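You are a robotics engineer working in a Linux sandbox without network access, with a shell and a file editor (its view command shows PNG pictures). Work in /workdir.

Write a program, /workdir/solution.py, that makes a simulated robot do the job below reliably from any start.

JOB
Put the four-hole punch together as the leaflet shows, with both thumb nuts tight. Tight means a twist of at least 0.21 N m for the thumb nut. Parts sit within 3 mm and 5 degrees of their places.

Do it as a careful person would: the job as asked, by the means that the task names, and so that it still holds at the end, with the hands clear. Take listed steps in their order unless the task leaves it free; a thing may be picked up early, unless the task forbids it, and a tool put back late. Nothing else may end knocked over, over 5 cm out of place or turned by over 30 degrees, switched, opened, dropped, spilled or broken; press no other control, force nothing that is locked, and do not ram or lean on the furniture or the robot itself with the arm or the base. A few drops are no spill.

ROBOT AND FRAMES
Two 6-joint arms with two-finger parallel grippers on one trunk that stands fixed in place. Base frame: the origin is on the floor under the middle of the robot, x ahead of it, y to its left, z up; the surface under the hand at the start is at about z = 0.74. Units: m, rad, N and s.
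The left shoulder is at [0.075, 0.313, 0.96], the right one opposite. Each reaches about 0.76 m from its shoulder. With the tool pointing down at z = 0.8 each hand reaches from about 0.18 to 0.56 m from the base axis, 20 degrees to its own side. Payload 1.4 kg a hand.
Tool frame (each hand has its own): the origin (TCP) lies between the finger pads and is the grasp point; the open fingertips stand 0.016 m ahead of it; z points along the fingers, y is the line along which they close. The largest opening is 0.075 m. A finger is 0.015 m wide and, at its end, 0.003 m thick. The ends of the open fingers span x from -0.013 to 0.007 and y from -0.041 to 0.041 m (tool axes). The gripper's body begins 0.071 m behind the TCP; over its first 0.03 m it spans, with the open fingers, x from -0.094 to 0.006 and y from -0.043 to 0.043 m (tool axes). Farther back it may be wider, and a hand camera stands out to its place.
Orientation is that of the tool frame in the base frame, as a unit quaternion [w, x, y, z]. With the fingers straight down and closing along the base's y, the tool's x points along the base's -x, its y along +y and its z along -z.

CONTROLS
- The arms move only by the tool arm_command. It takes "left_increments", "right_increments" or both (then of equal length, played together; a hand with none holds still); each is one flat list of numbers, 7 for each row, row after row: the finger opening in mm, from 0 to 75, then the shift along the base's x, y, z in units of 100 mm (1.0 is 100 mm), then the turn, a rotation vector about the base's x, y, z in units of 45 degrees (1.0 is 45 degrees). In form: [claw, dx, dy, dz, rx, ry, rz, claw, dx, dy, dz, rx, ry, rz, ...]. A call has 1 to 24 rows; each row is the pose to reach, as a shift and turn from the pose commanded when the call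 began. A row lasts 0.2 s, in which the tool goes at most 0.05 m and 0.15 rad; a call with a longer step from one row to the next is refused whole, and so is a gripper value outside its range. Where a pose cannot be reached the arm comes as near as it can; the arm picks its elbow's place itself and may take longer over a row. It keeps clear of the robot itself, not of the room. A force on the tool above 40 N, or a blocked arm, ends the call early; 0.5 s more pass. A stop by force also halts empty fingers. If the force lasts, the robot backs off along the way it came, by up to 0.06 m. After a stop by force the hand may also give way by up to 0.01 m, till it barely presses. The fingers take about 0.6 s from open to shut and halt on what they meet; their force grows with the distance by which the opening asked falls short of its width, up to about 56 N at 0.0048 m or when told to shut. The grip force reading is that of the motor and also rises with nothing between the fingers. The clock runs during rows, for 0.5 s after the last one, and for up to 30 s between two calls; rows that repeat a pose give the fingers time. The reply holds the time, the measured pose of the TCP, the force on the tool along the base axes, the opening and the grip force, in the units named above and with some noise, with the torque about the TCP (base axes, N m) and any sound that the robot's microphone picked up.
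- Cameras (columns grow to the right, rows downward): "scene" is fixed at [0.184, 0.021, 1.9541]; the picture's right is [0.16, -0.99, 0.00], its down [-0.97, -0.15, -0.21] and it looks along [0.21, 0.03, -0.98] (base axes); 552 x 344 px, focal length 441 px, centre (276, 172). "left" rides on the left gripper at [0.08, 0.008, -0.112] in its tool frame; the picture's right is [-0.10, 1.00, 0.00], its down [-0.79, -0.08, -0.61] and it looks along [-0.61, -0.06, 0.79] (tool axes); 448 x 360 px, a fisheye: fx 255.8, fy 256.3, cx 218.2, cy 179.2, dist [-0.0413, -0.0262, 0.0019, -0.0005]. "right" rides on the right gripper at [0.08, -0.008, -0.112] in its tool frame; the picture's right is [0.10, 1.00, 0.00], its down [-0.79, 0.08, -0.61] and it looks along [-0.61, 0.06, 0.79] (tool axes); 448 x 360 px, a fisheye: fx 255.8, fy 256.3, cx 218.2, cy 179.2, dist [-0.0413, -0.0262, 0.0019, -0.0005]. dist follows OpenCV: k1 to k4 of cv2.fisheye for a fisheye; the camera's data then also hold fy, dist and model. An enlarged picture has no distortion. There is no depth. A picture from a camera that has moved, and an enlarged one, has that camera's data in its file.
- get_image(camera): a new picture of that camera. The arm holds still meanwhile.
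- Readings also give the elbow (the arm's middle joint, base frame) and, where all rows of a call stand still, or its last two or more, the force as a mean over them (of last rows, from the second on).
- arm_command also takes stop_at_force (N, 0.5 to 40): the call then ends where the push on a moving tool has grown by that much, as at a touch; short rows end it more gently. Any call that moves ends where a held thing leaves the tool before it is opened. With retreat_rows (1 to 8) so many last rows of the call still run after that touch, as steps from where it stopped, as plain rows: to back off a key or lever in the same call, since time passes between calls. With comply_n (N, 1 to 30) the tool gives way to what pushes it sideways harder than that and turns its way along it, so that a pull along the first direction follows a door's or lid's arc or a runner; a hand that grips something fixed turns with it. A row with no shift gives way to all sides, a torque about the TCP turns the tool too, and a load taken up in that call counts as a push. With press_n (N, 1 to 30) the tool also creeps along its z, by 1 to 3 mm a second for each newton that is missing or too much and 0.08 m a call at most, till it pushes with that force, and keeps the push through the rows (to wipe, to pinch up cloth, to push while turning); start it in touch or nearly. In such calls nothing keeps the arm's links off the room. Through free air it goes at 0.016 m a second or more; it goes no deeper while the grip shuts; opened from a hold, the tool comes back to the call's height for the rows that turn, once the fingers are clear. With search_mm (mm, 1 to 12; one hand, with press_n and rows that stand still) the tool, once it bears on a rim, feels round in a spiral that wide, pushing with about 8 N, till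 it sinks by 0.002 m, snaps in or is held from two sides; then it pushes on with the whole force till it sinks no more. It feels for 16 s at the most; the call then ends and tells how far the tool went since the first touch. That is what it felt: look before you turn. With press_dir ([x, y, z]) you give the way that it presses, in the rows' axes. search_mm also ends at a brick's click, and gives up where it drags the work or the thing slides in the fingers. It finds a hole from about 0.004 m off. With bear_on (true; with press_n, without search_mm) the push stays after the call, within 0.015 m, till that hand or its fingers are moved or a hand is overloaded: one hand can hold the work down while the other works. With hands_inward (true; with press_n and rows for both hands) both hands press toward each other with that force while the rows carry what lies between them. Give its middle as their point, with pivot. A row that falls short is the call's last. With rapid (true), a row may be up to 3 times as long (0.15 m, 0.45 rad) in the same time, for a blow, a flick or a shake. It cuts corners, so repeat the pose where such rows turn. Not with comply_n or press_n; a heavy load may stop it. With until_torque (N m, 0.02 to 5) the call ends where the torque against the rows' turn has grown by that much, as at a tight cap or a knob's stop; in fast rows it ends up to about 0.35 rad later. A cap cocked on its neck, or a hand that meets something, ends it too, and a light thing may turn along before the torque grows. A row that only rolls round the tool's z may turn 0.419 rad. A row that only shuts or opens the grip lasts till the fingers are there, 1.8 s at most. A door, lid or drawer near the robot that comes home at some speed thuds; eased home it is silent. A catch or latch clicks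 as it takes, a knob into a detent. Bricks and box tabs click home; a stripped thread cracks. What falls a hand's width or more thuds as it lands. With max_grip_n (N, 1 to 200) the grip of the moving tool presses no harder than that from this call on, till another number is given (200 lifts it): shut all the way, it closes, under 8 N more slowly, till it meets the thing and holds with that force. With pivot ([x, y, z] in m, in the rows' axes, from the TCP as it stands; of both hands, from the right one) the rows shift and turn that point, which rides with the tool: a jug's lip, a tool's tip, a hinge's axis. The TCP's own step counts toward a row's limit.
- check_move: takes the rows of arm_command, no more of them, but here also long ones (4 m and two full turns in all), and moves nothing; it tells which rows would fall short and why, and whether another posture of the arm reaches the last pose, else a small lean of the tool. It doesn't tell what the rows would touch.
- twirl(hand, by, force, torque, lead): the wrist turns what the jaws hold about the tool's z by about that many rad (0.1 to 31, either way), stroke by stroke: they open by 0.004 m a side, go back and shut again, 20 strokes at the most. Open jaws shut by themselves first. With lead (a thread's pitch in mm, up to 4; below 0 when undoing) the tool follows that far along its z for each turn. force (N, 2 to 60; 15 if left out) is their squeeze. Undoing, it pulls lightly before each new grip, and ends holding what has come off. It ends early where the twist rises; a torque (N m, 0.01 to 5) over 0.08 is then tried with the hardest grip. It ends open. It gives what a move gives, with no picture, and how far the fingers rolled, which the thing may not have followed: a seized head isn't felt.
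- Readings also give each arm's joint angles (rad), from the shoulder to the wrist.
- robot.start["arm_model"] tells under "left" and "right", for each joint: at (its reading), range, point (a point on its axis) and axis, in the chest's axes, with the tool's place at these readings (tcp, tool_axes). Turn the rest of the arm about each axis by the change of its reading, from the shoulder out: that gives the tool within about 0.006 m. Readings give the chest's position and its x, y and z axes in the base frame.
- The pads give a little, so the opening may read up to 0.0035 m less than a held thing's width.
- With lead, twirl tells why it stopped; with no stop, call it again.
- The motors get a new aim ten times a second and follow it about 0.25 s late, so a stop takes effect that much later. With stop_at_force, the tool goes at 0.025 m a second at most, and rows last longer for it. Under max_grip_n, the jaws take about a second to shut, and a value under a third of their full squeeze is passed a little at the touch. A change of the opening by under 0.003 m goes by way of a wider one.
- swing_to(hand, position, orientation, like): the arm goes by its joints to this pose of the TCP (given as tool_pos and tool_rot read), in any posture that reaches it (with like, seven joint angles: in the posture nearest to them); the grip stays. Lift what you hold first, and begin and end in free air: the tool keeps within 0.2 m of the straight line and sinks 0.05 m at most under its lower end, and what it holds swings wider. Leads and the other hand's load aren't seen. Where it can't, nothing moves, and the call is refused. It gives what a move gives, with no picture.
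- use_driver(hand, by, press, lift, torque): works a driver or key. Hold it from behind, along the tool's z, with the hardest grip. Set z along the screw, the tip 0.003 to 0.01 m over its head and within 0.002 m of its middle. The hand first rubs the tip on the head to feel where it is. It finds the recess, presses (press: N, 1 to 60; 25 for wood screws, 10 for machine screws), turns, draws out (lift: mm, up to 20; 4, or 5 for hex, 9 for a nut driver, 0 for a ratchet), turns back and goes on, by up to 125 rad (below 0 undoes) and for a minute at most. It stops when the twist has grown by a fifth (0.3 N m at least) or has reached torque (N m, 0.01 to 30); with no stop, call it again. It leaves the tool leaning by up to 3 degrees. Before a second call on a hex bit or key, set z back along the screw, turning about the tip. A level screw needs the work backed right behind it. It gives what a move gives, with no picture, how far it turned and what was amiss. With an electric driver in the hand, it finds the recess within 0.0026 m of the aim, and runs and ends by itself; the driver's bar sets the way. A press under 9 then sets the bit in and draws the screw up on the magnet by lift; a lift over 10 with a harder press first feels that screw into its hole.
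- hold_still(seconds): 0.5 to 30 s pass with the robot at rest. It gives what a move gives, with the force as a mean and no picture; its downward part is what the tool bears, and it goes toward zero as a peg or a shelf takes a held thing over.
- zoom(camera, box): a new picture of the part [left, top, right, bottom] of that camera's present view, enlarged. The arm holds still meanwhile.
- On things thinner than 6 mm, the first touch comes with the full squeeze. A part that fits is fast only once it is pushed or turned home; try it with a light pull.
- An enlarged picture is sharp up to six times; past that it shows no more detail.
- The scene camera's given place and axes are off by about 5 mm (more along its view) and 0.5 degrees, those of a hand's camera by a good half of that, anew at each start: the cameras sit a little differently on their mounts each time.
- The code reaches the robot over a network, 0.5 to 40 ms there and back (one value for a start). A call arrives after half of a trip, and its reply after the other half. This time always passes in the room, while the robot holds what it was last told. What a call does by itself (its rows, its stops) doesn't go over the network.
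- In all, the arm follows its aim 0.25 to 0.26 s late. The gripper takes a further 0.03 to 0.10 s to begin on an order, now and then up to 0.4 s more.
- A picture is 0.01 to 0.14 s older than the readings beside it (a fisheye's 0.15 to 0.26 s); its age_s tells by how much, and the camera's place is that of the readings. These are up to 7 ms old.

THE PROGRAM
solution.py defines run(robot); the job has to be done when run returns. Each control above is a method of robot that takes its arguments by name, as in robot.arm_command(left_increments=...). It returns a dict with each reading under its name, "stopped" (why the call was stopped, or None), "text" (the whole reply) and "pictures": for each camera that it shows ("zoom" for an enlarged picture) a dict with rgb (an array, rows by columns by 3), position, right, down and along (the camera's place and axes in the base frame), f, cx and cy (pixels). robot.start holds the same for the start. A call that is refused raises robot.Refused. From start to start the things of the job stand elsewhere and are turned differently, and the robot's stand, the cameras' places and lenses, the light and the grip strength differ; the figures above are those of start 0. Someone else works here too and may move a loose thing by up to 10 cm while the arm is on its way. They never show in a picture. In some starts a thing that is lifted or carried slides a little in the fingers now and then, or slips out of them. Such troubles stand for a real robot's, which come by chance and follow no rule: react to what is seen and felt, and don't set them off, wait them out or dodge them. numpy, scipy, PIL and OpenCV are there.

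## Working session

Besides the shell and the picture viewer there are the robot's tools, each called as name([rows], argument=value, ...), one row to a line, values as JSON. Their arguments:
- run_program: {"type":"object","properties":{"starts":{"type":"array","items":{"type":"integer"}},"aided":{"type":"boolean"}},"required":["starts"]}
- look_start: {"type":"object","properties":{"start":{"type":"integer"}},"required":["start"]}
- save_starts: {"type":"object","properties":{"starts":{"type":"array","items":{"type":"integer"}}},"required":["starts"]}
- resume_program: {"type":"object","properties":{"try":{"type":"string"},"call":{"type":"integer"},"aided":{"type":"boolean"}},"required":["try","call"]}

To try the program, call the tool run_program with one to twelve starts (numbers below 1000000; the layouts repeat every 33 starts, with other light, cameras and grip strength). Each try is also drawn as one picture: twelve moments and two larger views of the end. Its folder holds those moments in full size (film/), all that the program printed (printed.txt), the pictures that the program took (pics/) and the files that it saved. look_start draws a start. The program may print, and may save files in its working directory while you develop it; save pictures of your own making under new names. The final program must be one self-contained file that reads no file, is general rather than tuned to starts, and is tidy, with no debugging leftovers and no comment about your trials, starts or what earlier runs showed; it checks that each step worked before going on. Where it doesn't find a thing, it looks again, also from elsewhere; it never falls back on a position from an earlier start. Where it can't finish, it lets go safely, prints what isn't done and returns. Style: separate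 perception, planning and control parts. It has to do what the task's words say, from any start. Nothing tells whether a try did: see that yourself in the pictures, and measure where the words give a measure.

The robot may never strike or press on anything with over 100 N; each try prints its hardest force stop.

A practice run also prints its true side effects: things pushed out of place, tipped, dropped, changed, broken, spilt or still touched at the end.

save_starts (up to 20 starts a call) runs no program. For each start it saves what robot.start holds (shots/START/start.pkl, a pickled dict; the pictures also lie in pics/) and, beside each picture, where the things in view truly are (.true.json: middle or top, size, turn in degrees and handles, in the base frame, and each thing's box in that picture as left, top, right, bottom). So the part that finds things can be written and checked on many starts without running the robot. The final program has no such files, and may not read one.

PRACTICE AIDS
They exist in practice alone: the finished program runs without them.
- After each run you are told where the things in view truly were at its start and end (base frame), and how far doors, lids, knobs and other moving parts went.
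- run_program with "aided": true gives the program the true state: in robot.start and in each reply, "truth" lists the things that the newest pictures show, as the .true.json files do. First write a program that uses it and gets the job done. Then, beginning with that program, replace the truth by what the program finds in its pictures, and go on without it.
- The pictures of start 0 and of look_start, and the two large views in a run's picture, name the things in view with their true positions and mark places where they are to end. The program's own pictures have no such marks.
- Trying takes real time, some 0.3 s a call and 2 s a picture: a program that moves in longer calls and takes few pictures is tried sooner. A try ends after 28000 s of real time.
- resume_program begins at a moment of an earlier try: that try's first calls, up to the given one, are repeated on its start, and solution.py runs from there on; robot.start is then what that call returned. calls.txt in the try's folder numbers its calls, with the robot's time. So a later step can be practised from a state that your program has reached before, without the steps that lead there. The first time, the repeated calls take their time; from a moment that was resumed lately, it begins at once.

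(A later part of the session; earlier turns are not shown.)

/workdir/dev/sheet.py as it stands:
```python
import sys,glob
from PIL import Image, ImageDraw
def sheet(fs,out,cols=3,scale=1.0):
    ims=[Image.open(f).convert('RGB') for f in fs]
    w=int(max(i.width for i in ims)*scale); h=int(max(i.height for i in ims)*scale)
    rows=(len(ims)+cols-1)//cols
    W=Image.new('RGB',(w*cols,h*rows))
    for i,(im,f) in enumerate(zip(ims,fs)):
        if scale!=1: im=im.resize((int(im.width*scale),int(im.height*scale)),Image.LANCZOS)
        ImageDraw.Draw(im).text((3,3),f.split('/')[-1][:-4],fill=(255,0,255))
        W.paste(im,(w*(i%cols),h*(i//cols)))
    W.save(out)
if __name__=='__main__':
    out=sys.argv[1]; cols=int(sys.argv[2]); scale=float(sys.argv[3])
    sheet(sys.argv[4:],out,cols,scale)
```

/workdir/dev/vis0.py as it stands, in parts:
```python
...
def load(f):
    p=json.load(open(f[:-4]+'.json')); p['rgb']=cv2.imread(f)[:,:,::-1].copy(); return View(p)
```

```bash
cd /workdir; cat dev/kin.py dev/vis0.py dev/fit0.py dev/meas.py
```

```text
import numpy as np
from scipy.spatial.transform import Rotation as Rot
def rotv(w):
    w=np.asarray(w,float); a=np.linalg.norm(w)
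    if a<1e-12: return np.eye(3)
    k=w/a; K=np.array([[0,-k[2],k[1]],[k[2],0,-k[0]],[-k[1],k[0],0]])
    return np.eye(3)+np.sin(a)*K+(1-np.cos(a))*K@K
def logR(R): return Rot.from_matrix(R).as_rotvec()
def q2R(q): return Rot.from_quat([q[1],q[2],q[3],q[0]]).as_matrix()
J=[0,1,3,4,5,6]
class Kin:
    def __init__(s,m,chest=(0,0,0.96)):
        s.at=np.array(m['at'])[J]; s.rng=np.array(m['range'])[J]
        s.pt=np.array(m['point'])[J]+chest; s.ax=np.array(m['axis'])[J]; s.ax/=np.linalg.norm(s.ax,axis=1)[:,None]
        s.tcp=np.array(m['tcp'])+chest; A=np.array(m['tool_axes']).T; u,_,v=np.linalg.svd(A); s.R0=u@v
    def fk(s,q,full=False):
        R=np.eye(3); t=np.zeros(3); P=[];A=[]
        for i in range(6):
            P.append(R@s.pt[i]+t); A.append(R@s.ax[i])
            Q=rotv(s.ax[i]*(q[i]-s.at[i])); t=R@(s.pt[i]-Q@s.pt[i])+t; R=R@Q
        p=R@s.tcp+t; Rt=R@s.R0
        if full:
            P=np.array(P);A=np.array(A)
            return p,Rt,np.vstack([np.cross(A,p-P).T,A.T]),P,A
        return p,Rt
    def ik(s,p,R,q0,it=30):
        q=np.array(q0,float)
        for _ in range(it):
            a,B,Jm,_,_=s.fk(q,True); e=np.r_[p-a,logR(R@B.T)]
            if np.abs(e).max()<1e-7: break
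            d=np.linalg.solve(Jm.T@Jm+1e-6*np.eye(6),Jm.T@e); q+=d*min(1,0.4/np.abs(d).max())
        return q
import numpy as np, cv2, json
from scipy.ndimage import map_coordinates
from kin import rotv, logR
class View:
    def __init__(s,p):
        s.rgb=np.asarray(p['rgb']); s.pos=np.array(p['position'],float)
        u,_,v=np.linalg.svd(np.array([p['right'],p['down'],p['along']],float)); s.R=u@v
        s.f=p['f']; s.fy=p.get('fy',p['f']); s.cx=p['cx']; s.cy=p['cy']; s.dist=p.get('dist')
        s.img=cv2.GaussianBlur(np.sqrt(s.rgb.astype(np.float32)/255),(0,0),0.7)
    def project(s,X,pos=None,R=None):
        c=(np.asarray(X)-(s.pos if pos is None else pos))@(s.R if R is None else R).T
        if s.dist is None:
            k=1/np.maximum(c[...,2],1e-6)
        else:
            r=np.hypot(c[...,0],c[...,1])+1e-12; t=np.arctan2(r,c[...,2]); t2=np.minimum(t,1.35)**2; d=s.dist
            k=t*(1+t2*(d[0]+t2*(d[1]+t2*(d[2]+t2*d[3]))))/r
        return np.stack([s.cx-OFF+s.f*k*c[...,0],s.cy-OFF+s.fy*k*c[...,1]],-1)
    def rays(s,uv):
        uv=np.asarray(uv,float); x=(uv[...,0]-s.cx+OFF)/s.f; y=(uv[...,1]-s.cy+OFF)/s.fy
        if s.dist is None: c=np.stack([x,y,np.ones_like(x)],-1); c/=np.linalg.norm(c,axis=-1,keepdims=True)
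        else:
            td=np.hypot(x,y)+1e-12; t=td.copy(); d=s.dist
            for _ in range(12): t2=np.minimum(t,1.35)**2; t=td/(1+t2*(d[0]+t2*(d[1]+t2*(d[2]+t2*d[3]))))
            c=np.stack([x/td*np.sin(t),y/td*np.sin(t),np.cos(t)],-1)
        return c@s.R
    def hit(s,uv,z):
        d=s.rays(uv); return s.pos+d*((z-s.pos[2])/d[...,2])[...,None]
OFF=0.5
def load(f):
    p=json.load(open(f[:-4]+'.json')); p['rgb']=cv2.imread(f)[:,:,::-1].copy(); return View(p)
import numpy as np, cv2
from vis0 import *
from scipy.optimize import least_squares
class Shape:
    def __init__(s,boxes=(),cyls=(),rings=()):
        s.boxes=[np.array(b,float).reshape(3,2) for b in boxes]; s.cyls=[np.array(c,float) for c in cyls]; s.rings=[np.array(r,float) for r in rings]
    def samples(s,eye,nb=30,nc=32):
        P=[];T=[]
        for b in s.boxes:
            for ax in range(3):
                o=[i for i in range(3) if i!=ax]; n=nb if ax==0 else max(3,nb//5) if ax==1 else 2
                for i in (0,1):
                    for j in (0,1):
                        p=np.zeros((n,3)); p[:,ax]=b[ax,0]+(b[ax,1]-b[ax,0])*(np.arange(n)+.5)/n; p[:,o[0]]=b[o[0],i]; p[:,o[1]]=b[o[1],j]
                        P.append(p); T.append(np.tile(np.eye(3)[ax],(n,1)))
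        a=np.arange(nc)*2*np.pi/nc; U=np.c_[np.cos(a),np.sin(a),0*a]; V=np.c_[-np.sin(a),np.cos(a),0*a]
        for x,y,z,r in s.rings+[(c[0],c[1],c[k],c[4]) for c in s.cyls for k in(2,3)]:
            P.append([x,y,z]+r*U); T.append(V)
        for x,y,z0,z1,r in s.cyls:
            d=eye[:2]-[x,y]; b=np.arctan2(d[1],d[0]); h=np.arccos(min(1,r/np.linalg.norm(d)))
            for g in (b+h,b-h):
                z=z0+(z1-z0)*(np.arange(6)+.5)/6; P.append(np.c_[0*z+x+r*np.cos(g),0*z+y+r*np.sin(g),z]); T.append(np.tile([0,0,1.],(6,1)))
        return np.vstack(P),np.vstack(T)
    def hidden(s,P,eye,e=2e-4):
        D=eye-P; H=np.zeros(len(P),bool); D=np.where(np.abs(D)<1e-9,1e-9,D)
        for b in s.boxes:
            t0=(b[:,0]+e-P)/D; t1=(b[:,1]-e-P)/D; lo=np.minimum(t0,t1).max(1); hi=np.maximum(t0,t1).min(1); H|=(hi>np.maximum(lo,0))&(lo<1)
        for x,y,z0,z1,r in s.cyls:
            o=P[:,:2]-[x,y]; A=(D[:,:2]**2).sum(1); B=(o*D[:,:2]).sum(1); disc=B*B-A*((o*o).sum(1)-(r-e)**2); q=np.sqrt(np.maximum(disc,0))
            a0=(z0+e-P[:,2])/D[:,2]; a1=(z1-e-P[:,2])/D[:,2]
            lo=np.maximum((-B-q)/A,np.minimum(a0,a1)); hi=np.minimum((-B+q)/A,np.maximum(a0,a1)); H|=(disc>0)&(hi>np.maximum(lo,0))&(lo<1)
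        return H
def search(v,uv,n,rng,mask=None):
    t=np.arange(-rng-1,rng+1.01,0.5); S=(uv[:,None]+n[:,None]*t[None,:,None]).astype(np.float32)
    I=cv2.remap(v.img,S[...,0],S[...,1],cv2.INTER_LINEAR,borderMode=cv2.BORDER_REPLICATE)
    G=np.linalg.norm(I[:,2:]-I[:,:-2],axis=2); t=t[1:-1]
    pk=(G[:,1:-1]>=G[:,2:])&(G[:,1:-1]>=G[:,:-2])
    sc=np.where(pk,np.sqrt(G[:,1:-1])*np.exp(-0.5*(t[1:-1]/rng)**2),0); k=sc.argmax(1)+1; i=np.arange(len(uv))
    a,b,c=G[i,k-1],G[i,k],G[i,k+1]; off=t[k]+0.5*0.5*(a-c)/np.minimum(a-2*b+c,-1e-9)
    return off,np.where(sc.max(1)>0,b,0)
def fit(views,model,x0,scale,ranges=(12,8,5,3,2,2),prior=None,thr=0.012,masks=None,verbose=False):
    """model(x,i)->list of (shape,R,t) in view i's frame"""
    x=np.array(x0,float); scale=np.array(scale,float)
    for rg in ranges:
        obs=[]
        for i,v in enumerate(views):
            for j,(sh,R,t) in enumerate(model(x,i)):
                eye=R.T@(v.pos-t); P,T=sh.samples(eye); W=P@R.T+t; uv=v.project(W); d=v.project((P+1e-4*T)@R.T+t)-uv; d/=np.linalg.norm(d,axis=1)[:,None]+1e-12; n=np.c_[-d[:,1],d[:,0]]
                h,w=v.rgb.shape[:2]; ok=~sh.hidden(P,eye)&(uv[:,0]>3)&(uv[:,1]>3)&(uv[:,0]<w-4)&(uv[:,1]<h-4)&((W-v.pos)@v.R[2]>0.02)
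                if masks is not None and masks[i] is not None: ok[ok]&=~masks[i][uv[ok,1].astype(int),uv[ok,0].astype(int)]
                if not ok.any(): continue
                off,g=search(v,uv[ok],n[ok],rg); k=np.flatnonzero(ok)[g>thr]
                obs.append((i,j,k,n[k],uv[k]+n[k]*off[g>thr,None],np.minimum(1,g[g>thr]/0.04)))
        def res(z):
            xx=x+z*scale; out=[]; cache={}
            for i,j,k,n,m,w in obs:
                if i not in cache: cache[i]=model(xx,i)
                sh,R,t=cache[i][j]; v=views[i]; P,_=sh.samples(R.T@(v.pos-t))
                out.append(((v.project(P[k]@R.T+t)-m)*n).sum(1)*w)
            return np.concatenate(out+[(xx-x0)/scale*0.5])
        r=least_squares(res,np.zeros(len(x)),loss='cauchy',f_scale=max(0.4,rg/5),max_nfev=8); x=x+r.x*scale
    return x,r.fun[:-len(x)],r
def draw(v,items,k=1):
    im=cv2.resize(v.rgb,None,fx=k,fy=k,interpolation=cv2.INTER_CUBIC)
    for sh,R,t in items:
        eye=R.T@(v.pos-t); P,_=sh.samples(eye); P=P[~sh.hidden(P,eye)]; W=P@R.T+t; W=W[(W-v.pos)@v.R[2]>0.02]
        for u in (v.project(W)+0.5)*k-0.5:
            if np.abs(u).max()<1e4: cv2.circle(im,(int(round(u[0])),int(round(u[1]))),1,(255,0,255),-1)
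    return im
def mosaic(vs):
    v0=vs[0]; o=np.array([[v0.cx-v.cx,v0.cy-v.cy] for v in vs]); lo=o.min(0); h,w=v0.rgb.shape[:2]; sz=(o.max(0)-lo+[w,h]).astype(int)
    im=np.zeros((sz[1],sz[0],3),np.uint8)
    for v,d in zip(vs,o-lo):
        M=np.float32([[1,0,d[0]],[0,1,d[1]]]); m=cv2.warpAffine(np.ones((h,w),np.float32),M,tuple(sz))>0.999; im[m]=cv2.warpAffine(v.rgb,M,tuple(sz),flags=cv2.INTER_CUBIC,borderMode=cv2.BORDER_REPLICATE)[m]
    return View(dict(rgb=im,position=v0.pos,right=v0.R[0],down=v0.R[1],along=v0.R[2],f=v0.f,cx=v0.cx-lo[0],cy=v0.cy-lo[1]))
import sys,glob,pickle; sys.path.insert(0,'dev')
from fit0 import *
np.set_printoptions(precision=2,suppress=True,linewidth=200)
M=[pickle.load(open(f'/tmp/m{s}.pkl','rb')) for s in (0,4)]
mm=1e-3
def pose(x): return rotv([0,0,x[2]]),np.array([x[0],x[1],0.74+x[3]])
def at(i,uv,z): return M[i].hit(np.array(uv,float),z)[:2]
def ortho(u,v): return np.array([0.68-v*0.0006,0.55-u*0.0006])
def run(name,mk,d0,fixed,poses,tag,ranges=(20,12,8,5,3,2,2)):
    n=len(d0); ks=list(d0)
    x0=np.r_[[d0[k] for k in ks],np.concatenate([np.r_[p,0,0] for p in poses])]
    sc=np.r_[[0.01 if k in fixed else 1.0 for k in ks],np.tile([.01,.01,.03,.004 if name in('base','bed') else .001,.005,.005][:4]+[.005,.005],len(poses))[:len(x0)-n]] if False else np.r_[[0.01 if k in fixed else 1.0 for k in ks],np.tile([.01,.01,.03,.004,.005,.005],len(poses))]
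    def model(x,i):
        d=dict(zip(ks,x[:n]*mm)); p=x[n+6*i:n+6*i+6]; R,t=pose(p); return [(mk(**d),rotv([p[4],p[5],0])@R,t)]
    x,r,_=fit(M,model,x0,sc,ranges)
    print(name,{k:round(float(v),2) for k,v in zip(ks,x)},x[n:]*1e3,'rms',np.median(np.abs(r)))
    out=[]
    for i in range(2):
        it=model(x,i); im=draw(M[i],it); sh,R,t=it[0]; uv=M[i].project(sh.samples(R.T@(M[i].pos-t))[0]@R.T+t); lo=np.maximum(uv.min(0)-15,0).astype(int); hi=(uv.max(0)+15).astype(int)
        cv2.imwrite(f'/tmp/{tag}{i}.png',im[lo[1]:hi[1],lo[0]:hi[0],::-1])
    return x
H=[-.12,-.04,.04,.12]
def base(L,W,h,y0,sx,sr,st,hr): return Shape([[-L/2,L/2,-W/2,W/2,0,h]],[[s*sx,y0,h,st,sr] for s in(-1,1)],[[a,y0,h,hr] for a in H])
def bed(L,W,h,y0,sx,sr,hr,fl,fw,fh): return Shape([[-L/2,L/2,-W/2,W/2,0,h],[-fl/2,fl/2,W/2-fw,W/2,h,fh]],[],[[a,y0,h,hr] for a in H]+[[s*sx,y0,h,sr] for s in(-1,1)])
def guide(L,W,h,sx,sr,hr,cz,cr): return Shape([[-L/2,L/2,-W/2,W/2,0,h]],[],[[a,0,h,hr] for a in H]+[[a,0,cz,cr] for a in H]+[[s*sx,0,h,sr] for s in(-1,1)])
def handle(L,W,h): return Shape([[-L/2,L/2,-W/2,W/2,0,h]])
def two(a,b): c=(a+b)/2; d=b-a; return [c[0],c[1],np.arctan2(d[1],d[0]),0]
def off(p,y): return [p[0]+np.sin(p[2])*y,p[1]-np.cos(p[2])*y,p[2],0]
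if __name__=='__main__':
    run('base',base,dict(L=360,W=90,h=16,y0=13,sx=158,sr=4,st=65,hr=5.3),['L'],[off(two(ortho(618.5,348.5),ortho(1018,348)),.013),off(two(at(1,(1426,514),.756),at(1,(1597,334),.756)),.013)],'base')
    run('bed',bed,dict(L=344,W=58,h=10,y0=7,sx=158,sr=4.6,hr=9.7,fl=280,fw=8,fh=19),['L'],[off(two(ortho(405,585),ortho(405,188)),.007),off(two(at(1,(1672,684),.75),at(1,(1823,448),.75)),.007)],'bed')
    run('guide',guide,dict(L=344,W=26,h=16,sx=158,sr=4.6,hr=9,cz=13,cr=3.3),['L'],[two(ortho(1173,625),ortho(1220,102)),two(at(1,(1303,261),.756),at(1,(2000,317),.756))],'guide',ranges=(8,5,3,2,2))
    run('handle',handle,dict(L=276,W=31,h=24),[],[two(ortho(1298,575),ortho(1297,120)),two(at(1,(1466,222),.764),at(1,(2052,262),.764))],'handle',ranges=(8,5,3,2,2))
```

View /workdir/start0/pics/000_scene.png

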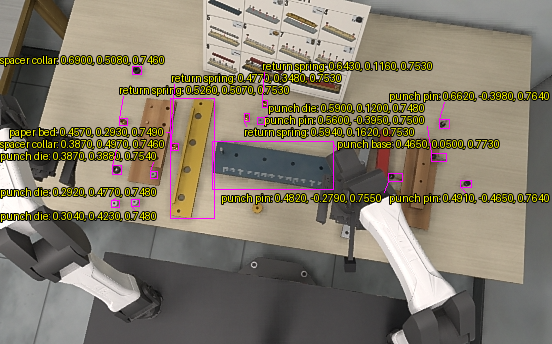

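```bash
cd /workdir; cat dev/cal1.py dev/cal3.py dev/cal4.py dev/cal5.py; ls pics runs/*; ls shots/0 shots/0/pics; cat shots/0/pics/*scene.true.json | head -50
```

```text
import sys,glob,pickle; sys.path.insert(0,'dev')
from fit0 import *
from kin import *
from meas import base,bed,guide,handle
np.set_printoptions(precision=2,suppress=True,linewidth=200)
mm=1e-3
BASE=base(*np.array([360,90,16,13,158,3.9,64.5,5.35])*mm); BED=bed(*np.array([344,57.8,9.8,7,158,4.8,9.87,279.5,7.6,18.3])*mm)
GUIDE=guide(*np.array([344,25.7,16,158,4.85,9.05,13,3.3])*mm); HANDLE=handle(*np.array([275.4,31,22])*mm)
def chroma(rgb,ref):
    L=np.log((rgb.astype(np.float32)+6)/(ref+6)); return L[...,0]-L[...,2], L[...,0]-L[...,1], L.mean(-1)
def tableref(v):
    X,Y=np.meshgrid(np.linspace(0.3,0.7,40),np.linspace(-.5,.5,80)); P=np.stack([X,Y,0*X+.74],-1).reshape(-1,3); P=P[((P-v.pos)@v.R[2])>0.05]; uv=v.project(P).astype(int); h,w=v.rgb.shape[:2]
    ok=(uv[:,0]>=0)&(uv[:,1]>=0)&(uv[:,0]<w)&(uv[:,1]<h); c=v.rgb[uv[ok,1],uv[ok,0]].astype(float); c=c[c.sum(1)>np.percentile(c.sum(1),50)]; return np.median(c,0)
def masks(v,ref):
    rb,rg,l=chroma(v.rgb,ref)
    return dict(base=(rb<-0.4)&(l<-0.3),bed=(rb>0.6)&(rg<0.25),handle=(rg>0.55))
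def findbar(v,m,L,W,z):
    g=0.003; X,Y=np.meshgrid(np.arange(0.1,0.8,g),np.arange(-.7,.7,g),indexing='ij'); uv=v.project(np.stack([X,Y,0*X+z],-1)).astype(np.float32)
    o=cv2.remap(m.astype(np.float32),uv[...,0],uv[...,1],cv2.INTER_LINEAR); best=(-1,)
    a,b=np.meshgrid(*[np.arange(-70,71)*g]*2,indexing='ij')
    for yaw in np.radians(np.arange(0,180,2)):
        u=a*np.cos(yaw)+b*np.sin(yaw); w=-a*np.sin(yaw)+b*np.cos(yaw); i=(abs(u)<L/2)&(abs(w)<W/2); e=(abs(u)<L/2+.012)&(abs(w)<W/2+.012)&~i
        r=cv2.filter2D(o,-1,(i/i.sum()-0.7*e/e.sum()).astype(np.float32),borderType=cv2.BORDER_CONSTANT); k=r.argmax()
        if r.flat[k]>best[0]: best=(r.flat[k],X.flat[k],Y.flat[k],yaw)
    return best
if __name__=='__main__':
  for s in (8,9,15):
    st,LOG,sc=pickle.load(open(f'runs/007_start{s}/log.pkl','rb')); T={t['name']:t for t in st['truth']}
    v=View(sc[0]); ref=tableref(v); ms=masks(v,ref); hb=findbar(v,ms['handle'],.276,.031,.76); bb=findbar(v,ms['base'],.36,.09,.754)
    P={n:np.r_[T[k]['centre'][:2],np.radians(T[k]['yaw'])] for n,k in(('base','punch base'),('bed','paper bed'))}
    P['handle']=np.array(hb[1:])+np.r_[P['base'][:2]-bb[1:3],0]
    SH=dict(base=BASE,bed=BED,handle=HANDLE); names=list(SH)
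    def pz(p): return rotv([0,0,p[2]]),np.array([p[0],p[1],.74])
    pts={}
    for n,(L,W,z) in dict(base=(.36,.09,.016),bed=(.344,.058,.01),handle=(.276,.031,.02)).items():
        a,b=np.meshgrid(np.linspace(-.49,.49,24)*L,np.linspace(-.45,.45,5)*W); R,t=pz(P[n]); pts[n]=np.c_[a.ravel(),b.ravel(),0*a.ravel()+z]@R.T+t
    out=[]; ims=[]
    refs={h:np.median([tableref(View(l[2])) for l in LOG if l[0]==h],0) for h in('left','right')}
    for h in('right','left'):
        dark=np.percentile([l[2]['rgb'].astype(float).mean(2) for l in LOG if l[0]==h],85,axis=0)<refs[h].mean()*0.55; dark=cv2.dilate(dark.astype(np.uint8),np.ones((7,7)))>0
        for l in LOG:
            if l[0]!=h: continue
            v=View(l[2]); ms={k:cv2.GaussianBlur(np.where(dark,0.35,m).astype(np.float32),(0,0),1.5) for k,m in masks(v,refs[h]).items()}; best=(-1,); w0=np.zeros(3)
            for stp,nn in((0.03,4),(0.01,3)):
                g=np.arange(-nn,nn+1)*stp
                for w in np.stack(np.meshgrid(g,g,g),-1).reshape(-1,3)+w0:
                    R=rotv(w)@v.R; sc_=0
                    for n in names:
                        uv=v.project(pts[n],R=R).astype(np.float32)[None]; sc_+=cv2.remap(ms[n],uv[...,0],uv[...,1],cv2.INTER_LINEAR,borderMode=cv2.BORDER_CONSTANT,borderValue=0.35).sum()
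                    if sc_>best[0]: best=(sc_,w)
                w0=best[1]
            def model(x,i):
                Rc=(rotv(x[:3])@v.R); A=v.R.T@Rc   # world -> apparent
                return [(SH[n],A@pz(P[n])[0],v.pos+A@(pz(P[n])[1]-v.pos-x[3:6])) for n in names[:2]]
            x,r,_=fit([v],model,np.r_[w0,0,0,0],[.03]*3+[.015]*3,(8,6,4,3,2,2),masks=[dark])
            out.append((h,l[1],l[2],x,len(r),np.median(np.abs(r)))); ims.append(draw(v,model(x,0)))
            print(s,h,np.degrees(x[:3]),x[3:]*1e3,len(r),'%.2f'%np.median(np.abs(r)),np.array(l[1][h+'_joint angles'])[J])
    pickle.dump((out,P,st),open(f'/tmp/cal{s}.pkl','wb'))
    cv2.imwrite(f'/tmp/cal{s}.png',np.vstack([np.hstack(ims[i*4:i*4+4]) for i in range(3)])[:,:,::-1])
from cal1 import *
def pz(p): return rotv([0,0,p[2]]),np.array([p[0],p[1],.74])
def rotvs(w):
    return Rot.from_rotvec(w).as_matrix()
def fkb(k,Q):
    N=len(Q); R=np.tile(np.eye(3),(N,1,1)); t=np.zeros((N,3)); P=[];A=[]
    for i in range(6):
        P.append(R@k.pt[i]+t); A.append(R@k.ax[i]); M=rotvs(k.ax[i]*(Q[:,i]-k.at[i])[:,None]); t=np.einsum('nij,nj->ni',R,k.pt[i]-M@k.pt[i])+t; R=R@M
    return R@k.tcp+t,R@k.R0,np.stack(P,1),np.stack(A,1)
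def grav(k,Q):
    p,R,P,A=fkb(k,Q); cs=[(P[:,1]+P[:,2])/2,(P[:,2]+P[:,3])/2,(P[:,3]+P[:,4])/2,P[:,5],P[:,5]+0.05*R[:,:,2]]; ms=[1.4,1.0,.45,.4,.7]
    return np.stack([sum(m*(np.cross(c-P[:,j],[0,0,-9.8])*A[:,j]).sum(1) for i,(c,m) in enumerate(zip(cs,ms)) if i+1>=j) for j in range(6)],1)
def predict(k,th,Q,G,pos,Rc):
    p0,R0,_,_=fkb(k,Q); p,R,_,_=fkb(k,Q+th[:6]+th[12:18]*G); p=p+R@th[6:9]; R=R@rotv(th[9:12]); A=R@R0.transpose(0,2,1)
    return p+np.einsum('nij,nj->ni',A,pos-p0), Rc@A.transpose(0,2,1)
SIG={'joint':np.r_[[.05]*6,[.003]*3,[.005]*3,[1e-6]*6],'tool':np.r_[[1e-6]*6,[.01]*3,[.08]*3,[1e-6]*6],'both':np.r_[[.03]*6,[.01]*3,[.05]*3,[1e-6]*6],'grav':np.r_[[.03]*6,[.01]*3,[.05]*3,1e-6,.003,.003,.02,.02,.02]}
def solve(k,Q,pos,Rc,tp,tR,W,mode):
    sg=SIG[mode]; G=grav(k,Q)
    def res(z,raw=False):
        a,B=predict(k,z*sg,Q,G,pos,Rc); e=np.c_[Rot.from_matrix(tR.transpose(0,2,1)@B).as_rotvec(),tp-a]
        return e if raw else np.r_[np.einsum('nij,nj->ni',W,e).ravel(),z]
    r=least_squares(res,np.zeros(18),loss='cauchy',f_scale=8,max_nfev=20); r=least_squares(res,r.x,loss='cauchy',f_scale=2,max_nfev=30)
    return r.x*sg,res(r.x,True),r.cost
def camfit(v,items,pos,R,mask,ranges):
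    for rg in ranges:
        Ws=[];Ts=[]
        for sh,Ro,t in items:
            eye=Ro.T@(pos-t); P,T=sh.samples(eye); k=~sh.hidden(P,eye); Ws.append(P[k]@Ro.T+t); Ts.append(T[k]@Ro.T)
        W=np.vstack(Ws);T=np.vstack(Ts); uv=v.project(W,pos,R); h,w=mask.shape; ok=(uv[:,0]>3)&(uv[:,1]>3)&(uv[:,0]<w-4)&(uv[:,1]<h-4)&((W-pos)@R[2]>0.02)
        ok[ok]&=~mask[uv[ok,1].astype(int),uv[ok,0].astype(int)]
        if ok.sum()<30: return pos,R,0,np.eye(6),9
        W=W[ok];T=T[ok];uv=uv[ok]; d=v.project(W+1e-4*T,pos,R)-uv; d/=np.linalg.norm(d,axis=1)[:,None]; n=np.c_[-d[:,1],d[:,0]]
        off,g=search(v,uv,n,rg); G=np.stack([((v.project(W+1e-5*e,pos,R)-uv)*n).sum(1)/1e-5 for e in np.eye(3)],1)
        Jm=np.c_[-np.cross(W-pos,G),-G]; x=np.zeros(6); w0=np.minimum(1,g/0.04)*(g>0.012)
        for _ in range(6):
            r=off-Jm@x; w=w0/(1+(r/max(.4,rg/5))**2); Hs=Jm.T@(Jm*w[:,None])+np.diag([1e3]*3+[1e4]*3); x=np.linalg.solve(Hs,Jm.T@(w*off))
        R=R@rotv(x[:3]).T; pos=pos+x[3:]
    return pos,R,int((w>0.3).sum()),Hs,np.median(abs(r[w0>0]))
if __name__=='__main__':
  for s in (8,9,15):
    out,P,st=pickle.load(open(f'/tmp/cal{s}.pkl','rb')); RES={}
    for h in('left','right'):
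        k=Kin(st['arm_model'][h]); O=[o for o in out if o[0]==h]; V=[View(o[2]) for o in O]; Q=np.array([np.array(o[1][h+'_joint angles'])[J] for o in O])
        ref=np.median([tableref(v) for v in V],0); d=np.percentile([v.rgb.astype(float).mean(2) for v in V],85,axis=0)<ref.mean()*0.55; dark=cv2.dilate(d.astype(np.uint8),np.ones((7,7)))>0
        pos=np.array([v.pos for v in V]); Rc=np.array([v.R for v in V]); tp=pos+[o[3][3:] for o in O]; tR=rotvs([o[3][:3] for o in O])@Rc; N=np.array([o[4] for o in O]); W=np.tile(np.diag([300.]*3+[1000]*3),(len(V),1,1))
        for it in range(3):
            g=N>250; th=solve(k,Q[g],pos[g],Rc[g],tp[g],tR[g],W[g],'both')[0]; a,B=predict(k,th,Q,grav(k,Q),pos,Rc); md=[]
            for i,v in enumerate(V):
                tp[i],tR[i],N[i],Hs,m=camfit(v,[(BASE,*pz(P['base']))],a[i],B[i],dark,(5,4,3,2,2)); md.append(m)
                C=np.linalg.inv(Hs)*1.0**2+np.diag([1e-3]*3+[3e-4]*3)**2; W[i]=np.linalg.cholesky(np.linalg.inv(C)).T; W[i][:,:3]*=1
            N*=2
        g=N>300
        for mode in SIG:
            th,e,c=solve(k,Q[g],pos[g],Rc[g],tp[g],tR[g],W[g],mode); print(s,h,mode,g.sum(),'cost %.0f'%c,'dq',np.degrees(th[:6]),'t',th[6:9]*1e3,'w',np.degrees(th[9:12]),'g',th[13:]*1e3 if mode=='grav' else '','mad deg',np.degrees(np.median(abs(e[:,:3]),0)),'mm',np.median(abs(e[:,3:]),0)*1e3)
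        print('pix',np.median(md))
        RES[h]=(k,Q[g],pos[g],Rc[g],tp[g],tR[g],W[g],[o[1] for o,x in zip(O,g) if x])
    pickle.dump(RES,open(f'/tmp/cal{s}b.pkl','wb'))
from cal3 import *
def multifit(vs,items,w0,t0,ranges):
    # correction: world rotation about camera position, and shift
    C=rotv(w0); dt=np.array(t0,float)
    for rg in ranges:
        Js=[];O=[];Wt=[]
        for v in vs:
            pos=v.pos+dt; R=v.R@C.T; Ws=[];Ts=[]
            for sh,Ro,t in items:
                eye=Ro.T@(pos-t); P,T=sh.samples(eye,nb=100); k=~sh.hidden(P,eye); Ws.append(P[k]@Ro.T+t); Ts.append(T[k]@Ro.T)
            W=np.vstack(Ws);T=np.vstack(Ts); uv=v.project(W,pos,R); h,w=v.rgb.shape[:2]; ok=(uv[:,0]>3)&(uv[:,1]>3)&(uv[:,0]<w-4)&(uv[:,1]<h-4)&((W-pos)@R[2]>0.02)
            ok[ok]&=~v.mask[uv[ok,1].astype(int),uv[ok,0].astype(int)]
            if ok.sum()<3: continue
            W=W[ok];T=T[ok];uv=uv[ok]; d=v.project(W+1e-4*T,pos,R)-uv; d/=np.linalg.norm(d,axis=1)[:,None]; n=np.c_[-d[:,1],d[:,0]]
            off,g=search(v,uv,n,rg); G=np.stack([((v.project(W+1e-5*e,pos,R)-uv)*n).sum(1)/1e-5 for e in np.eye(3)],1)
            Js.append(np.c_[-np.cross(W-pos,G),-G]); O.append(off); Wt.append(np.minimum(1,g/0.04)*(g>0.012))
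        Jm=np.vstack(Js); off=np.concatenate(O); w0=np.concatenate(Wt); x=np.zeros(6)
        for _ in range(6):
            r=off-Jm@x; w=w0/(1+(r/max(.5,rg/5))**2); Hs=Jm.T@(Jm*w[:,None])+np.diag([1e3]*3+[1e4]*3); x=np.linalg.solve(Hs,Jm.T@(w*off))
        C=rotv(x[:3])@C; dt=dt+x[3:]
    return C,dt,int((w>0.3).sum()),Hs,np.median(abs(r[w0>0]))
if __name__=='__main__':
  ims=[]
  for s in (9,15):
    st,LOG=pickle.load(open(glob.glob(f'runs/009_start{s}/log.pkl')[0],'rb')); _,P,_=pickle.load(open(f'/tmp/cal{s}.pkl','rb')); OLD=pickle.load(open(f'/tmp/cal{s}b.pkl','rb')); RES={}
    for h in('left','right'):
        k=Kin(st['arm_model'][h]); O=[o for o in LOG if o[0]==h]; VS=[[View(p) for p in o[3]] for o in O]; Q=np.array([np.array(o[2][h+'_joint angles'])[J] for o in O])
        for j in range(5):
            A=np.array([vs[j].rgb.astype(np.float32) for vs in VS[14:]]); sd=np.percentile(np.abs(A-np.median(A,0)).mean(3),85,axis=0); m=cv2.GaussianBlur(np.percentile(A.mean(3),90,axis=0),(0,0),2)<85; m&=cv2.GaussianBlur(sd,(0,0),2)<22
            m=cv2.dilate(m.astype(np.uint8),np.ones((9,9)))>0
            for vs in VS: vs[j].mask=m
        pos=np.array([vs[0].pos for vs in VS]); Rc=np.array([vs[0].R for vs in VS]); th=solve(*OLD[h][:7],'both')[0]
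        W=np.zeros((len(O),6,6)); tp=pos.copy(); tR=Rc.copy(); N=np.zeros(len(O)); md=N.copy()
        for it in range(2):
            a,B=predict(k,th,Q,grav(k,Q),pos,Rc)
            for i,vs in enumerate(VS):
                C,dt,N[i],Hs,md[i]=multifit(vs,[(BASE,*pz(P['base']))],logR(B[i].T@Rc[i]),a[i]-pos[i],(25,18,12,8,5,3,2,2) if it==0 else (12,8,5,3,2,2)); tp[i]=pos[i]+dt; tR[i]=Rc[i]@C.T
                W[i]=np.linalg.cholesky(np.linalg.inv(np.linalg.inv(Hs)*4+np.diag([1e-3]*3+[3e-4]*3)**2)).T
            g=(N>300)&(md<0.6); th,e,c=solve(k,Q[g],pos[g],Rc[g],tp[g],tR[g],W[g],'both')
        print(s,h,'pix',np.median(md),g.sum())
        L=np.arange(14); A=tR.transpose(0,2,1)@Rc; tcp=np.array([o[2][h+'_tool_pos'] for o in O]); dtcp=tp+np.einsum('nij,nj->ni',A,tcp-pos)-tcp; dw=Rot.from_matrix(A).as_rotvec()
        print(' local sd: tcp mm',dtcp[L][g[L]].std(0)*1e3,'deg',np.degrees(dw[L][g[L]].std(0)),'mean',dtcp[L][g[L]].mean(0)*1e3,np.degrees(dw[L][g[L]].mean(0)))
        g[1:14]=False
        for mode in ('joint','both','grav'):
            th,e,c=solve(k,Q[g],pos[g],Rc[g],tp[g],tR[g],W[g],mode); print(' ',mode,g.sum(),'cost %.0f'%c,'dq',np.degrees(th[:6]),'t',th[6:9]*1e3,'w',np.degrees(th[9:12]),'g',th[13:]*1e3 if mode=='grav' else '','mad deg',np.degrees(np.median(abs(e[:,:3]),0)),'mm',np.median(abs(e[:,3:]),0)*1e3)
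        RES[h]=(k,Q,pos,Rc,tp,tR,W,g,dtcp,dw,N,md,[o[2] for o in O])
        if h=='left':
            v=VS[3]; i=3
            for x in v: x.pos=tp[i]; x.R=tR[i]
            ims.append(np.hstack([draw(x,[(BASE,*pz(P['base']))]) for x in v[:4]]))
    pickle.dump(RES,open(f'/tmp/cal{s}c.pkl','wb'))
  cv2.imwrite('/tmp/a.png',np.vstack(ims)[:,:,::-1])
from cal3 import *
st,LOG=pickle.load(open(sys.argv[1]+'/log.pkl','rb')); _,P,_=pickle.load(open(f'/tmp/cal15.pkl','rb')); OLD=pickle.load(open(f'/tmp/cal15b.pkl','rb'))
h='left'; k=Kin(st['arm_model'][h]); th=solve(*OLD[h][:7],'both')[0]
V=[View(o[2]) for o in LOG]; Q=np.array([np.array(o[1][h+'_joint angles'])[J] for o in LOG]); pos=np.array([v.pos for v in V]); Rc=np.array([v.R for v in V])
O=[o[2] for o in pickle.load(open('runs/007_start15/log.pkl','rb'))[1] if o[0]==h]; d=np.percentile([v['rgb'].astype(float).mean(2) for v in O],85,axis=0)<95; dark=cv2.dilate(d.astype(np.uint8),np.ones((7,7)))>0
a,B=predict(k,th,Q,grav(k,Q),pos,Rc); ims=[]
for i,v in enumerate(V):
    best=None
    for tr in range(25):
        w=np.random.randn(3)*0.03*(tr>0); r=camfit(v,[(BASE,*pz(P['base'])),(BED,*pz(P['bed']))],a[i]+np.random.randn(3)*0.005*(tr>0),B[i]@rotv(w),dark,(10,8,5,4,3,2,2)); sc=r[2]/(r[4]+.1)
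        if best is None or sc>best[0]: best=(sc,r)
    tp,tR,N,Hs,m=best[1]; A=tR.T@Rc[i]; p0,R0=k.fk(Q[i]); tcp=tp+A@(p0-pos[i]); qt=k.ik(tcp,A@R0,Q[i])
    print(Q[i],N,'%.2f'%m,'dtcp',(tcp-p0)*1e3,'rot',np.degrees(logR(A)),'dq',np.degrees(qt-Q[i]))
pics:

runs/002_start8:
calls.txt
film
film.png
pics
printed.txt
solution.py

runs/003_start13:
calls.txt
film
film.png
pics
printed.txt
solution.py

runs/003_start3:
calls.txt
film
film.png
pics
printed.txt
solution.py

runs/004_start8:
calls.txt
film
film.png
pics
printed.txt
solution.py

runs/005_start8:
calls.txt
film
film.png
pics
printed.txt
solution.py

runs/006_start8:
calls.txt
film
film.png
log.pkl
pics
printed.txt
solution.py

runs/007_start15:
calls.txt
film
film.png
log.pkl
pics
printed.txt
solution.py

runs/007_start8:
calls.txt
film
film.png
log.pkl
pics
printed.txt
solution.py

runs/007_start9:
calls.txt
film
film.png
log.pkl
pics
printed.txt
solution.py

runs/008_start0:
calls.txt
film
film.png
pics
printed.txt
solution.py

runs/008_start4:
calls.txt
film
film.png
pics
printed.txt
solution.py

runs/009_start15:
calls.txt
film
film.png
log.pkl
pics
printed.txt
solution.py

runs/009_start9:
calls.txt
film
film.png
log.pkl
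pics
printed.txt
solution.py

runs/010_start15:
calls.txt
film
film.png
log.pkl
pics
printed.txt
solution.py
shots/0:
pics
start.pkl

shots/0/pics:
000_left.json
000_left.png
000_left.true.json
000_right.json
000_right.png
000_right.true.json
000_scene.json
000_scene.png
000_scene.true.json
{"time_s": 0.0, "things": [{"name": "punch base", "centre": [0.465, 0.05, 0.773], "size": [0.36, 0.09, 0.066], "yaw": -90.0, "tilt": 0, "foot_top_z": [0.74, 0.806], "box": [212, 141, 333, 189]}, {"name": "punch die", "centre": [0.292, 0.477, 0.748], "size": [0.018, 0.017, 0.017], "yaw": -42.0, "tilt": 0, "foot_top_z": [0.74, 0.757], "box": [111, 200, 119, 207]}, {"name": "return spring", "centre": [0.594, 0.162, 0.753], "size": [0.016, 0.015, 0.026], "yaw": 103.0, "tilt": 0, "foot_top_z": [0.74, 0.766], "box": [244, 113, 249, 121]}, {"name": "punch pin", "centre": [0.56, -0.395, 0.75], "size": [0.016, 0.016, 0.049], "yaw": -21.0, "tilt": 73, "foot_top_z": [0.732, 0.768], "box": [431, 153, 446, 161]}, {"name": "punch die", "centre": [0.304, 0.423, 0.748], "size": [0.018, 0.017, 0.017], "yaw": -148.0, "tilt": 0, "foot_top_z": [0.74, 0.757], "box": [131, 199, 139, 206]}, {"name": "return spring", "centre": [0.526, 0.507, 0.753], "size": [0.016, 0.015, 0.026], "yaw": -160.0, "tilt": 0, "foot_top_z": [0.74, 0.766], "box": [119, 118, 127, 125]}, {"name": "punch pin", "centre": [0.491, -0.465, 0.764], "size": [0.016, 0.016, 0.049], "yaw": 92.0, "tilt": 0, "foot_top_z": [0.74, 0.789], "box": [460, 180, 471, 187]}, {"name": "punch die", "centre": [0.387, 0.388, 0.754], "size": [0.018, 0.017, 0.017], "yaw": 25.0, "tilt": 0, "foot_top_z": [0.746, 0.763], "box": [150, 171, 157, 178]}, {"name": "return spring", "centre": [0.477, 0.348, 0.753], "size": [0.016, 0.015, 0.026], "yaw": 77.0, "tilt": 0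, "foot_top_z": [0.74, 0.766], "box": [171, 143, 178, 150]}, {"name": "punch pin", "centre": [0.482, -0.279, 0.755], "size": [0.016, 0.016, 0.049], "yaw": 164.0, "tilt": 57, "foot_top_z": [0.733, 0.777], "box": [388, 173, 402, 181]}, {"name": "punch die", "centre": [0.59, 0.12, 0.748], "size": [0.018, 0.017, 0.017], "yaw": -156.0, "tilt": 0, "foot_top_z": [0.74, 0.757], "box": [257, 117, 264, 124]}, {"name": "return spring", "centre": [0.643, 0.116, 0.753], "size": [0.016, 0.015, 0.026], "yaw": -95.0, "tilt": 0, "foot_top_z": [0.74, 0.766], "box": [262, 100, 267, 107]}, {"name": "punch pin", "centre": [0.662, -0.398, 0.764], "size": [0.016, 0.016, 0.049], "yaw": -124.0, "tilt": 180, "foot_top_z": [0.74, 0.789], "box": [439, 119, 449, 128]}, {"name": "spacer collar", "centre": [0.387, 0.497, 0.746], "size": [0.022, 0.021, 0.012], "yaw": 69.0, "tilt": 0, "foot_top_z": [0.74, 0.752], "box": [112, 165, 121, 174]}, {"name": "spacer collar", "centre": [0.69, 0.508, 0.746], "size": [0.022, 0.021, 0.012], "yaw": -1.0, "tilt": 0, "foot_top_z": [0.74, 0.752], "box": [132, 66, 141, 74]}, {"name": "paper bed", "centre": [0.457, 0.293, 0.749], "size": [0.344, 0.058, 0.019], "yaw": 0.0, "tilt": 0, "foot_top_z": [0.74, 0.759], "box": [170, 98, 214, 218]}]}
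```

```bash
cd /workdir; ls /tmp/*.pkl /tmp/*.png | tr '\n' ' '; ls runs/008_start0/pics | tr '\n' ' '; ls runs/009_start9/pics | head -20 | tr '\n' ' '; cat runs/008_start0/solution.py; cat runs/009_start9/solution.py; python3 - <<'E'
import pickle,numpy as np
s=pickle.load(open('shots/0/start.pkl','rb'))
print(s.keys()); print(s['arm_model']); print(s['text'][:1500])
E
```

```text
/tmp/a.png /tmp/b.png /tmp/base0.png /tmp/base1.png /tmp/bed0.png /tmp/bed1.png /tmp/cal15.pkl /tmp/cal15.png /tmp/cal15b.pkl /tmp/cal15c.pkl /tmp/cal8.pkl /tmp/cal8.png /tmp/cal8b.pkl /tmp/cal9.pkl /tmp/cal9.png /tmp/cal9b.pkl /tmp/cal9c.pkl /tmp/guide0.png /tmp/guide1.png /tmp/handle0.png /tmp/handle1.png /tmp/leaf.png /tmp/m0.pkl /tmp/m4.pkl /tmp/s0.png /tmp/sheet0.png /tmp/sheet1.png 000_left.json 000_left.png 000_right.json 000_right.png 000_scene.json 000_scene.png 003_scene.json 003_scene.png 004_zoom.json 004_zoom.png 005_zoom.json 005_zoom.png 006_zoom.json 006_zoom.png 007_zoom.json 007_zoom.png 008_zoom.json 008_zoom.png 009_zoom.json 009_zoom.png 010_zoom.json 010_zoom.png 011_zoom.json 011_zoom.png 012_zoom.json 012_zoom.png 013_zoom.json 013_zoom.png 014_zoom.json 014_zoom.png 015_zoom.json 015_zoom.png 016_zoom.json 016_zoom.png 017_zoom.json 017_zoom.png 018_zoom.json 018_zoom.png 019_zoom.json 019_zoom.png 020_zoom.json 020_zoom.png 021_zoom.json 021_zoom.png 022_zoom.json 022_zoom.png 023_zoom.json 023_zoom.png 024_zoom.json 024_zoom.png 025_zoom.json 025_zoom.png 026_zoom.json 026_zoom.png 027_zoom.json 027_zoom.png 000_left.json 000_left.png 000_right.json 000_right.png 000_scene.json 000_scene.png 006_zoom.json 006_zoom.png 007_zoom.json 007_zoom.png 008_zoom.json 008_zoom.png 009_zoom.json 009_zoom.png 010_zoom.json 010_zoom.png 012_zoom.json 012_zoom.png 013_zoom.json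 013_zoom.png import numpy as np, json, time,sys,pickle
sys.path.insert(0,'/workdir/dev')
from kin import *
from vis0 import *
DOWN=np.diag([-1.,1,-1])
def R2q(R): q=Rot.from_matrix(R).as_quat(); return [q[3],q[0],q[1],q[2]]
def ori(yaw,pitch,roll=0): return rotv([0,0,yaw])@rotv([0,-pitch,0])@rotv([roll,0,0])@DOWN
def run(robot):
    for h,sg in(('left',1),('right',-1)):
        r=robot.swing_to(hand=h,position=[0.15,0.6*sg,1.0],orientation=R2q(ori(1.2*sg,0)))
    v=View(robot.get_image(camera='scene')['pictures']['scene'])
    for y in np.arange(-0.55,0.56,0.15):
        for x in (0.33,0.45,0.57):
            u,w=v.project([x,y,0.75]); u=np.clip(u,46,552-46); w=np.clip(w,29,344-29)
            robot.zoom(camera='scene',box=[u-46,w-28.6,u+46,w+28.6])
import numpy as np, json, time,sys,pickle
sys.path.insert(0,'/workdir/dev')
from kin import *
DOWN=np.diag([-1.,1,-1])
def R2q(R): q=Rot.from_matrix(R).as_quat(); return [q[3],q[0],q[1],q[2]]
def ori(yaw,pitch,roll=0): return rotv([0,0,yaw])@rotv([0,-pitch,0])@rotv([roll,0,0])@DOWN
def run(robot):
    rng=np.random.default_rng(1)
    LOG=[]
    b=[t for t in robot.start['truth'] if t['name']=='punch base'][0]; c=np.array(b['centre'])
    for h,sg in(('left',1),('right',-1)):
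        r=robot.swing_to(hand=h,position=[0.2,0.55*sg,1.0],orientation=R2q(ori(0.9*sg,0)))
    def shoot(h,tag,r):
        pics=[robot.zoom(camera=h,box=[x,y,x+150,y+120])['pictures']['zoom'] for x in (30,149,268) for y in (110,)]
        pics+=[robot.zoom(camera=h,box=[x,y,x+150,y+120])['pictures']['zoom'] for x in (80,218) for y in (20,)]
        LOG.append((h,tag,{a:b for a,b in r.items() if a!='pictures'},pics))
    for h,sg in(('left',1),('right',-1)):
        k=Kin(robot.start['arm_model'][h])
        p0=np.array([c[0]-0.03,c[1]+0.05*sg,0.86]); R0=ori(-0.3*sg,0.1)
        robot.swing_to(hand=h,position=list(p0),orientation=R2q(R0)); cp=p0
        for i in range(14):
            p=p0+rng.uniform(-0.01,0.01,3)
            r=robot.arm_command(**{h+'_increments':[75,*((p-cp)*10),0,0,0]*3}); cp=p
            shoot(h,'local',r)
        n=0
        while n<20:
            p=np.array([c[0]+rng.uniform(-0.06,0.02),c[1]+sg*rng.uniform(-0.1,0.16),rng.uniform(0.85,0.9)])
            R=ori(rng.uniform(-0.9,0.9),rng.uniform(-0.2,0.5))
            p=p+R[:,0]*0.0
            q=k.ik(p,R,k.at,60); a,B=k.fk(q)
            if np.linalg.norm(a-p)>1e-4 or (q<k.rng[:,0]+0.08).any() or (q>k.rng[:,1]-0.08).any() or q[2]<0.4: continue
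            try: r=robot.swing_to(hand=h,position=list(p),orientation=R2q(R),like=list(np.insert(q,2,0)))
            except robot.Refused as e: print('refused',e); continue
            r=robot.hold_still(seconds=0.5); shoot(h,'global',r); n+=1
        robot.swing_to(hand=h,position=[0.2,0.55*sg,1.0],orientation=R2q(ori(0.9*sg,0)))
    pickle.dump((robot.start,LOG),open('log.pkl','wb'))
dict_keys(['stopped', 'text', 'time', 'left_tool_pos', 'left_tool_rot', 'left_wrist_force', 'left_moment', 'left_gripper_width', 'left_gripper_force', 'left_joint angles', 'left_elbow', 'right_tool_pos', 'right_tool_rot', 'right_wrist_force', 'right_moment', 'right_gripper_width', 'right_gripper_force', 'right_joint angles', 'right_elbow', 'chest position', 'chest axes', 'pictures', 'arm_model'])
{'left': {'at': [-0.71611, 0.40614, 0.0, 1.40551, 1.31772, 1.58825, -0.71541], 'range': [[-2.58309, 3.01942], [-1.53589, 2.05949], [0.0, 0.0], [0.03491, 3.05433], [-1.53589, 1.53589], [0.03491, 3.10669], [-2.05949, 2.05949]], 'point': [[0.06, 0.3, -0.0409], [0.0751, 0.3131, 0.0], [0.0751, 0.3131, 0.0], [0.1538, 0.3816, 0.2425], [0.344, 0.5472, 0.2424], [0.3745, 0.5737, 0.1689], [0.3446, 0.5485, 0.1331]], 'axis': [[0.0, 0.0, -1.0], [-0.6565, 0.7543, 0.0], [0.0, 0.0, 0.0], [-0.6565, 0.7543, 0.0], [-0.6565, 0.7543, 0.0], [0.7543, 0.6564, 0.0123], [0.0022, -0.0212, 0.9998]], 'slides': [False, False, False, False, False, False, False], 'tcp': [0.3003, 0.5513, 0.0022], 'tool_axes': [[-1.0, -0.0008, 0.0022], [-0.0008, 0.9998, 0.0212], [-0.0022, 0.0212, -0.9998]]}, 'right': {'at': [0.54297, 0.27611, 0.0, 1.58511, 1.28369, 1.56486, 0.53913], 'range': [[-2.58309, 3.01942], [-1.53589, 2.05949], [0.0, 0.0], [0.03491, 3.05433], [-1.53589, 1.53589], [0.03491, 3.10669], [-2.05949, 2.05949]], 'point': [[0.06, -0.3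, -0.0409], [0.0771, -0.2896, 0.0], [0.0771, -0.2896, 0.0], [0.1387, -0.2525, 0.254], [0.3544, -0.1223, 0.2413], [0.3881, -0.1021, 0.1672], [0.354, -0.1223, 0.132]], 'axis': [[0.0, 0.0, 1.0], [-0.5166, 0.8562, 0.0], [0.0, 0.0, 0.0], [-0.5166, 0.8562, 0.0], [-0.5166, 0.8562, 0.0], [-0.8562, -0.5166, 0.0035], [-0.0061, 0.0033, -1.0]], 'slides': [False, False, False, False, False, False, False], 'tcp': [0.3092, -0.1221, 0.0013], 'tool_axes': [[-1.0, -0.0038, 0.0061], [-0.0038, 1.0, 0.0033], [-0.0061, 0.0033, -1.0]]}}
time: 0.0
left_tool_pos: [0.3004, 0.5511, 0.9622]
left_tool_rot: [-0.001, 0.0, 1.0, 0.01]
left_wrist_force: [-0.7, 0.3, 0.7]
left_moment: [0.02, 0.02, 0.0]
left_gripper_width: 0.075
left_gripper_force: 0.0
left_joint angles: [-0.716, 0.407, 0.0, 1.405, 1.318, 1.588, -0.716]
left_elbow: [0.1543, 0.383, 1.2026]
right_tool_pos: [0.3092, -0.1221, 0.9614]
right_tool_rot: [-0.003, -0.002, 1.0, 0.002]
right_wrist_force: [0.3, 1.0, 0.6]
right_moment: [0.0, 0.02, -0.02]
right_gripper_width: 0.0749
right_gripper_force: 0.0
right_joint angles: [0.543, 0.276, 0.0, 1.585, 1.285, 1.566, 0.539]
right_elbow: [0.1396, -0.2513, 1.2147]
chest position: [0.0001, -0.0001, 0.96]
chest axes: [[1.0, 0.0, 0.0], [0.0, 1.0, 0.0], [0.0, 0.0, 1.0]]
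```

```bash
cd /workdir; python3 dev/sheet.py /tmp/a.png 4 1 runs/009_start9/pics/00[6-9]_zoom.png runs/009_start9/pics/010_zoom.png runs/009_start9/pics/000_left.png runs/009_start9/pics/000_right.png runs/007_start9/pics/00[5-9]_*.png; ls runs/007_start9/pics | head; python3 - <<'E'
import pickle,cv2,sys
sys.path.insert(0,'dev')
from fit0 import *
m=pickle.load(open('/tmp/m0.pkl','rb')); print(m.rgb.shape); cv2.imwrite('/tmp/b.png',m.rgb[:,:,::-1])
E
```

```text
000_left.json
000_left.png
000_right.json
000_right.png
000_scene.json
000_scene.png
006_right.json
006_right.png
009_right.json
009_right.png
(1190, 2859, 3)
```

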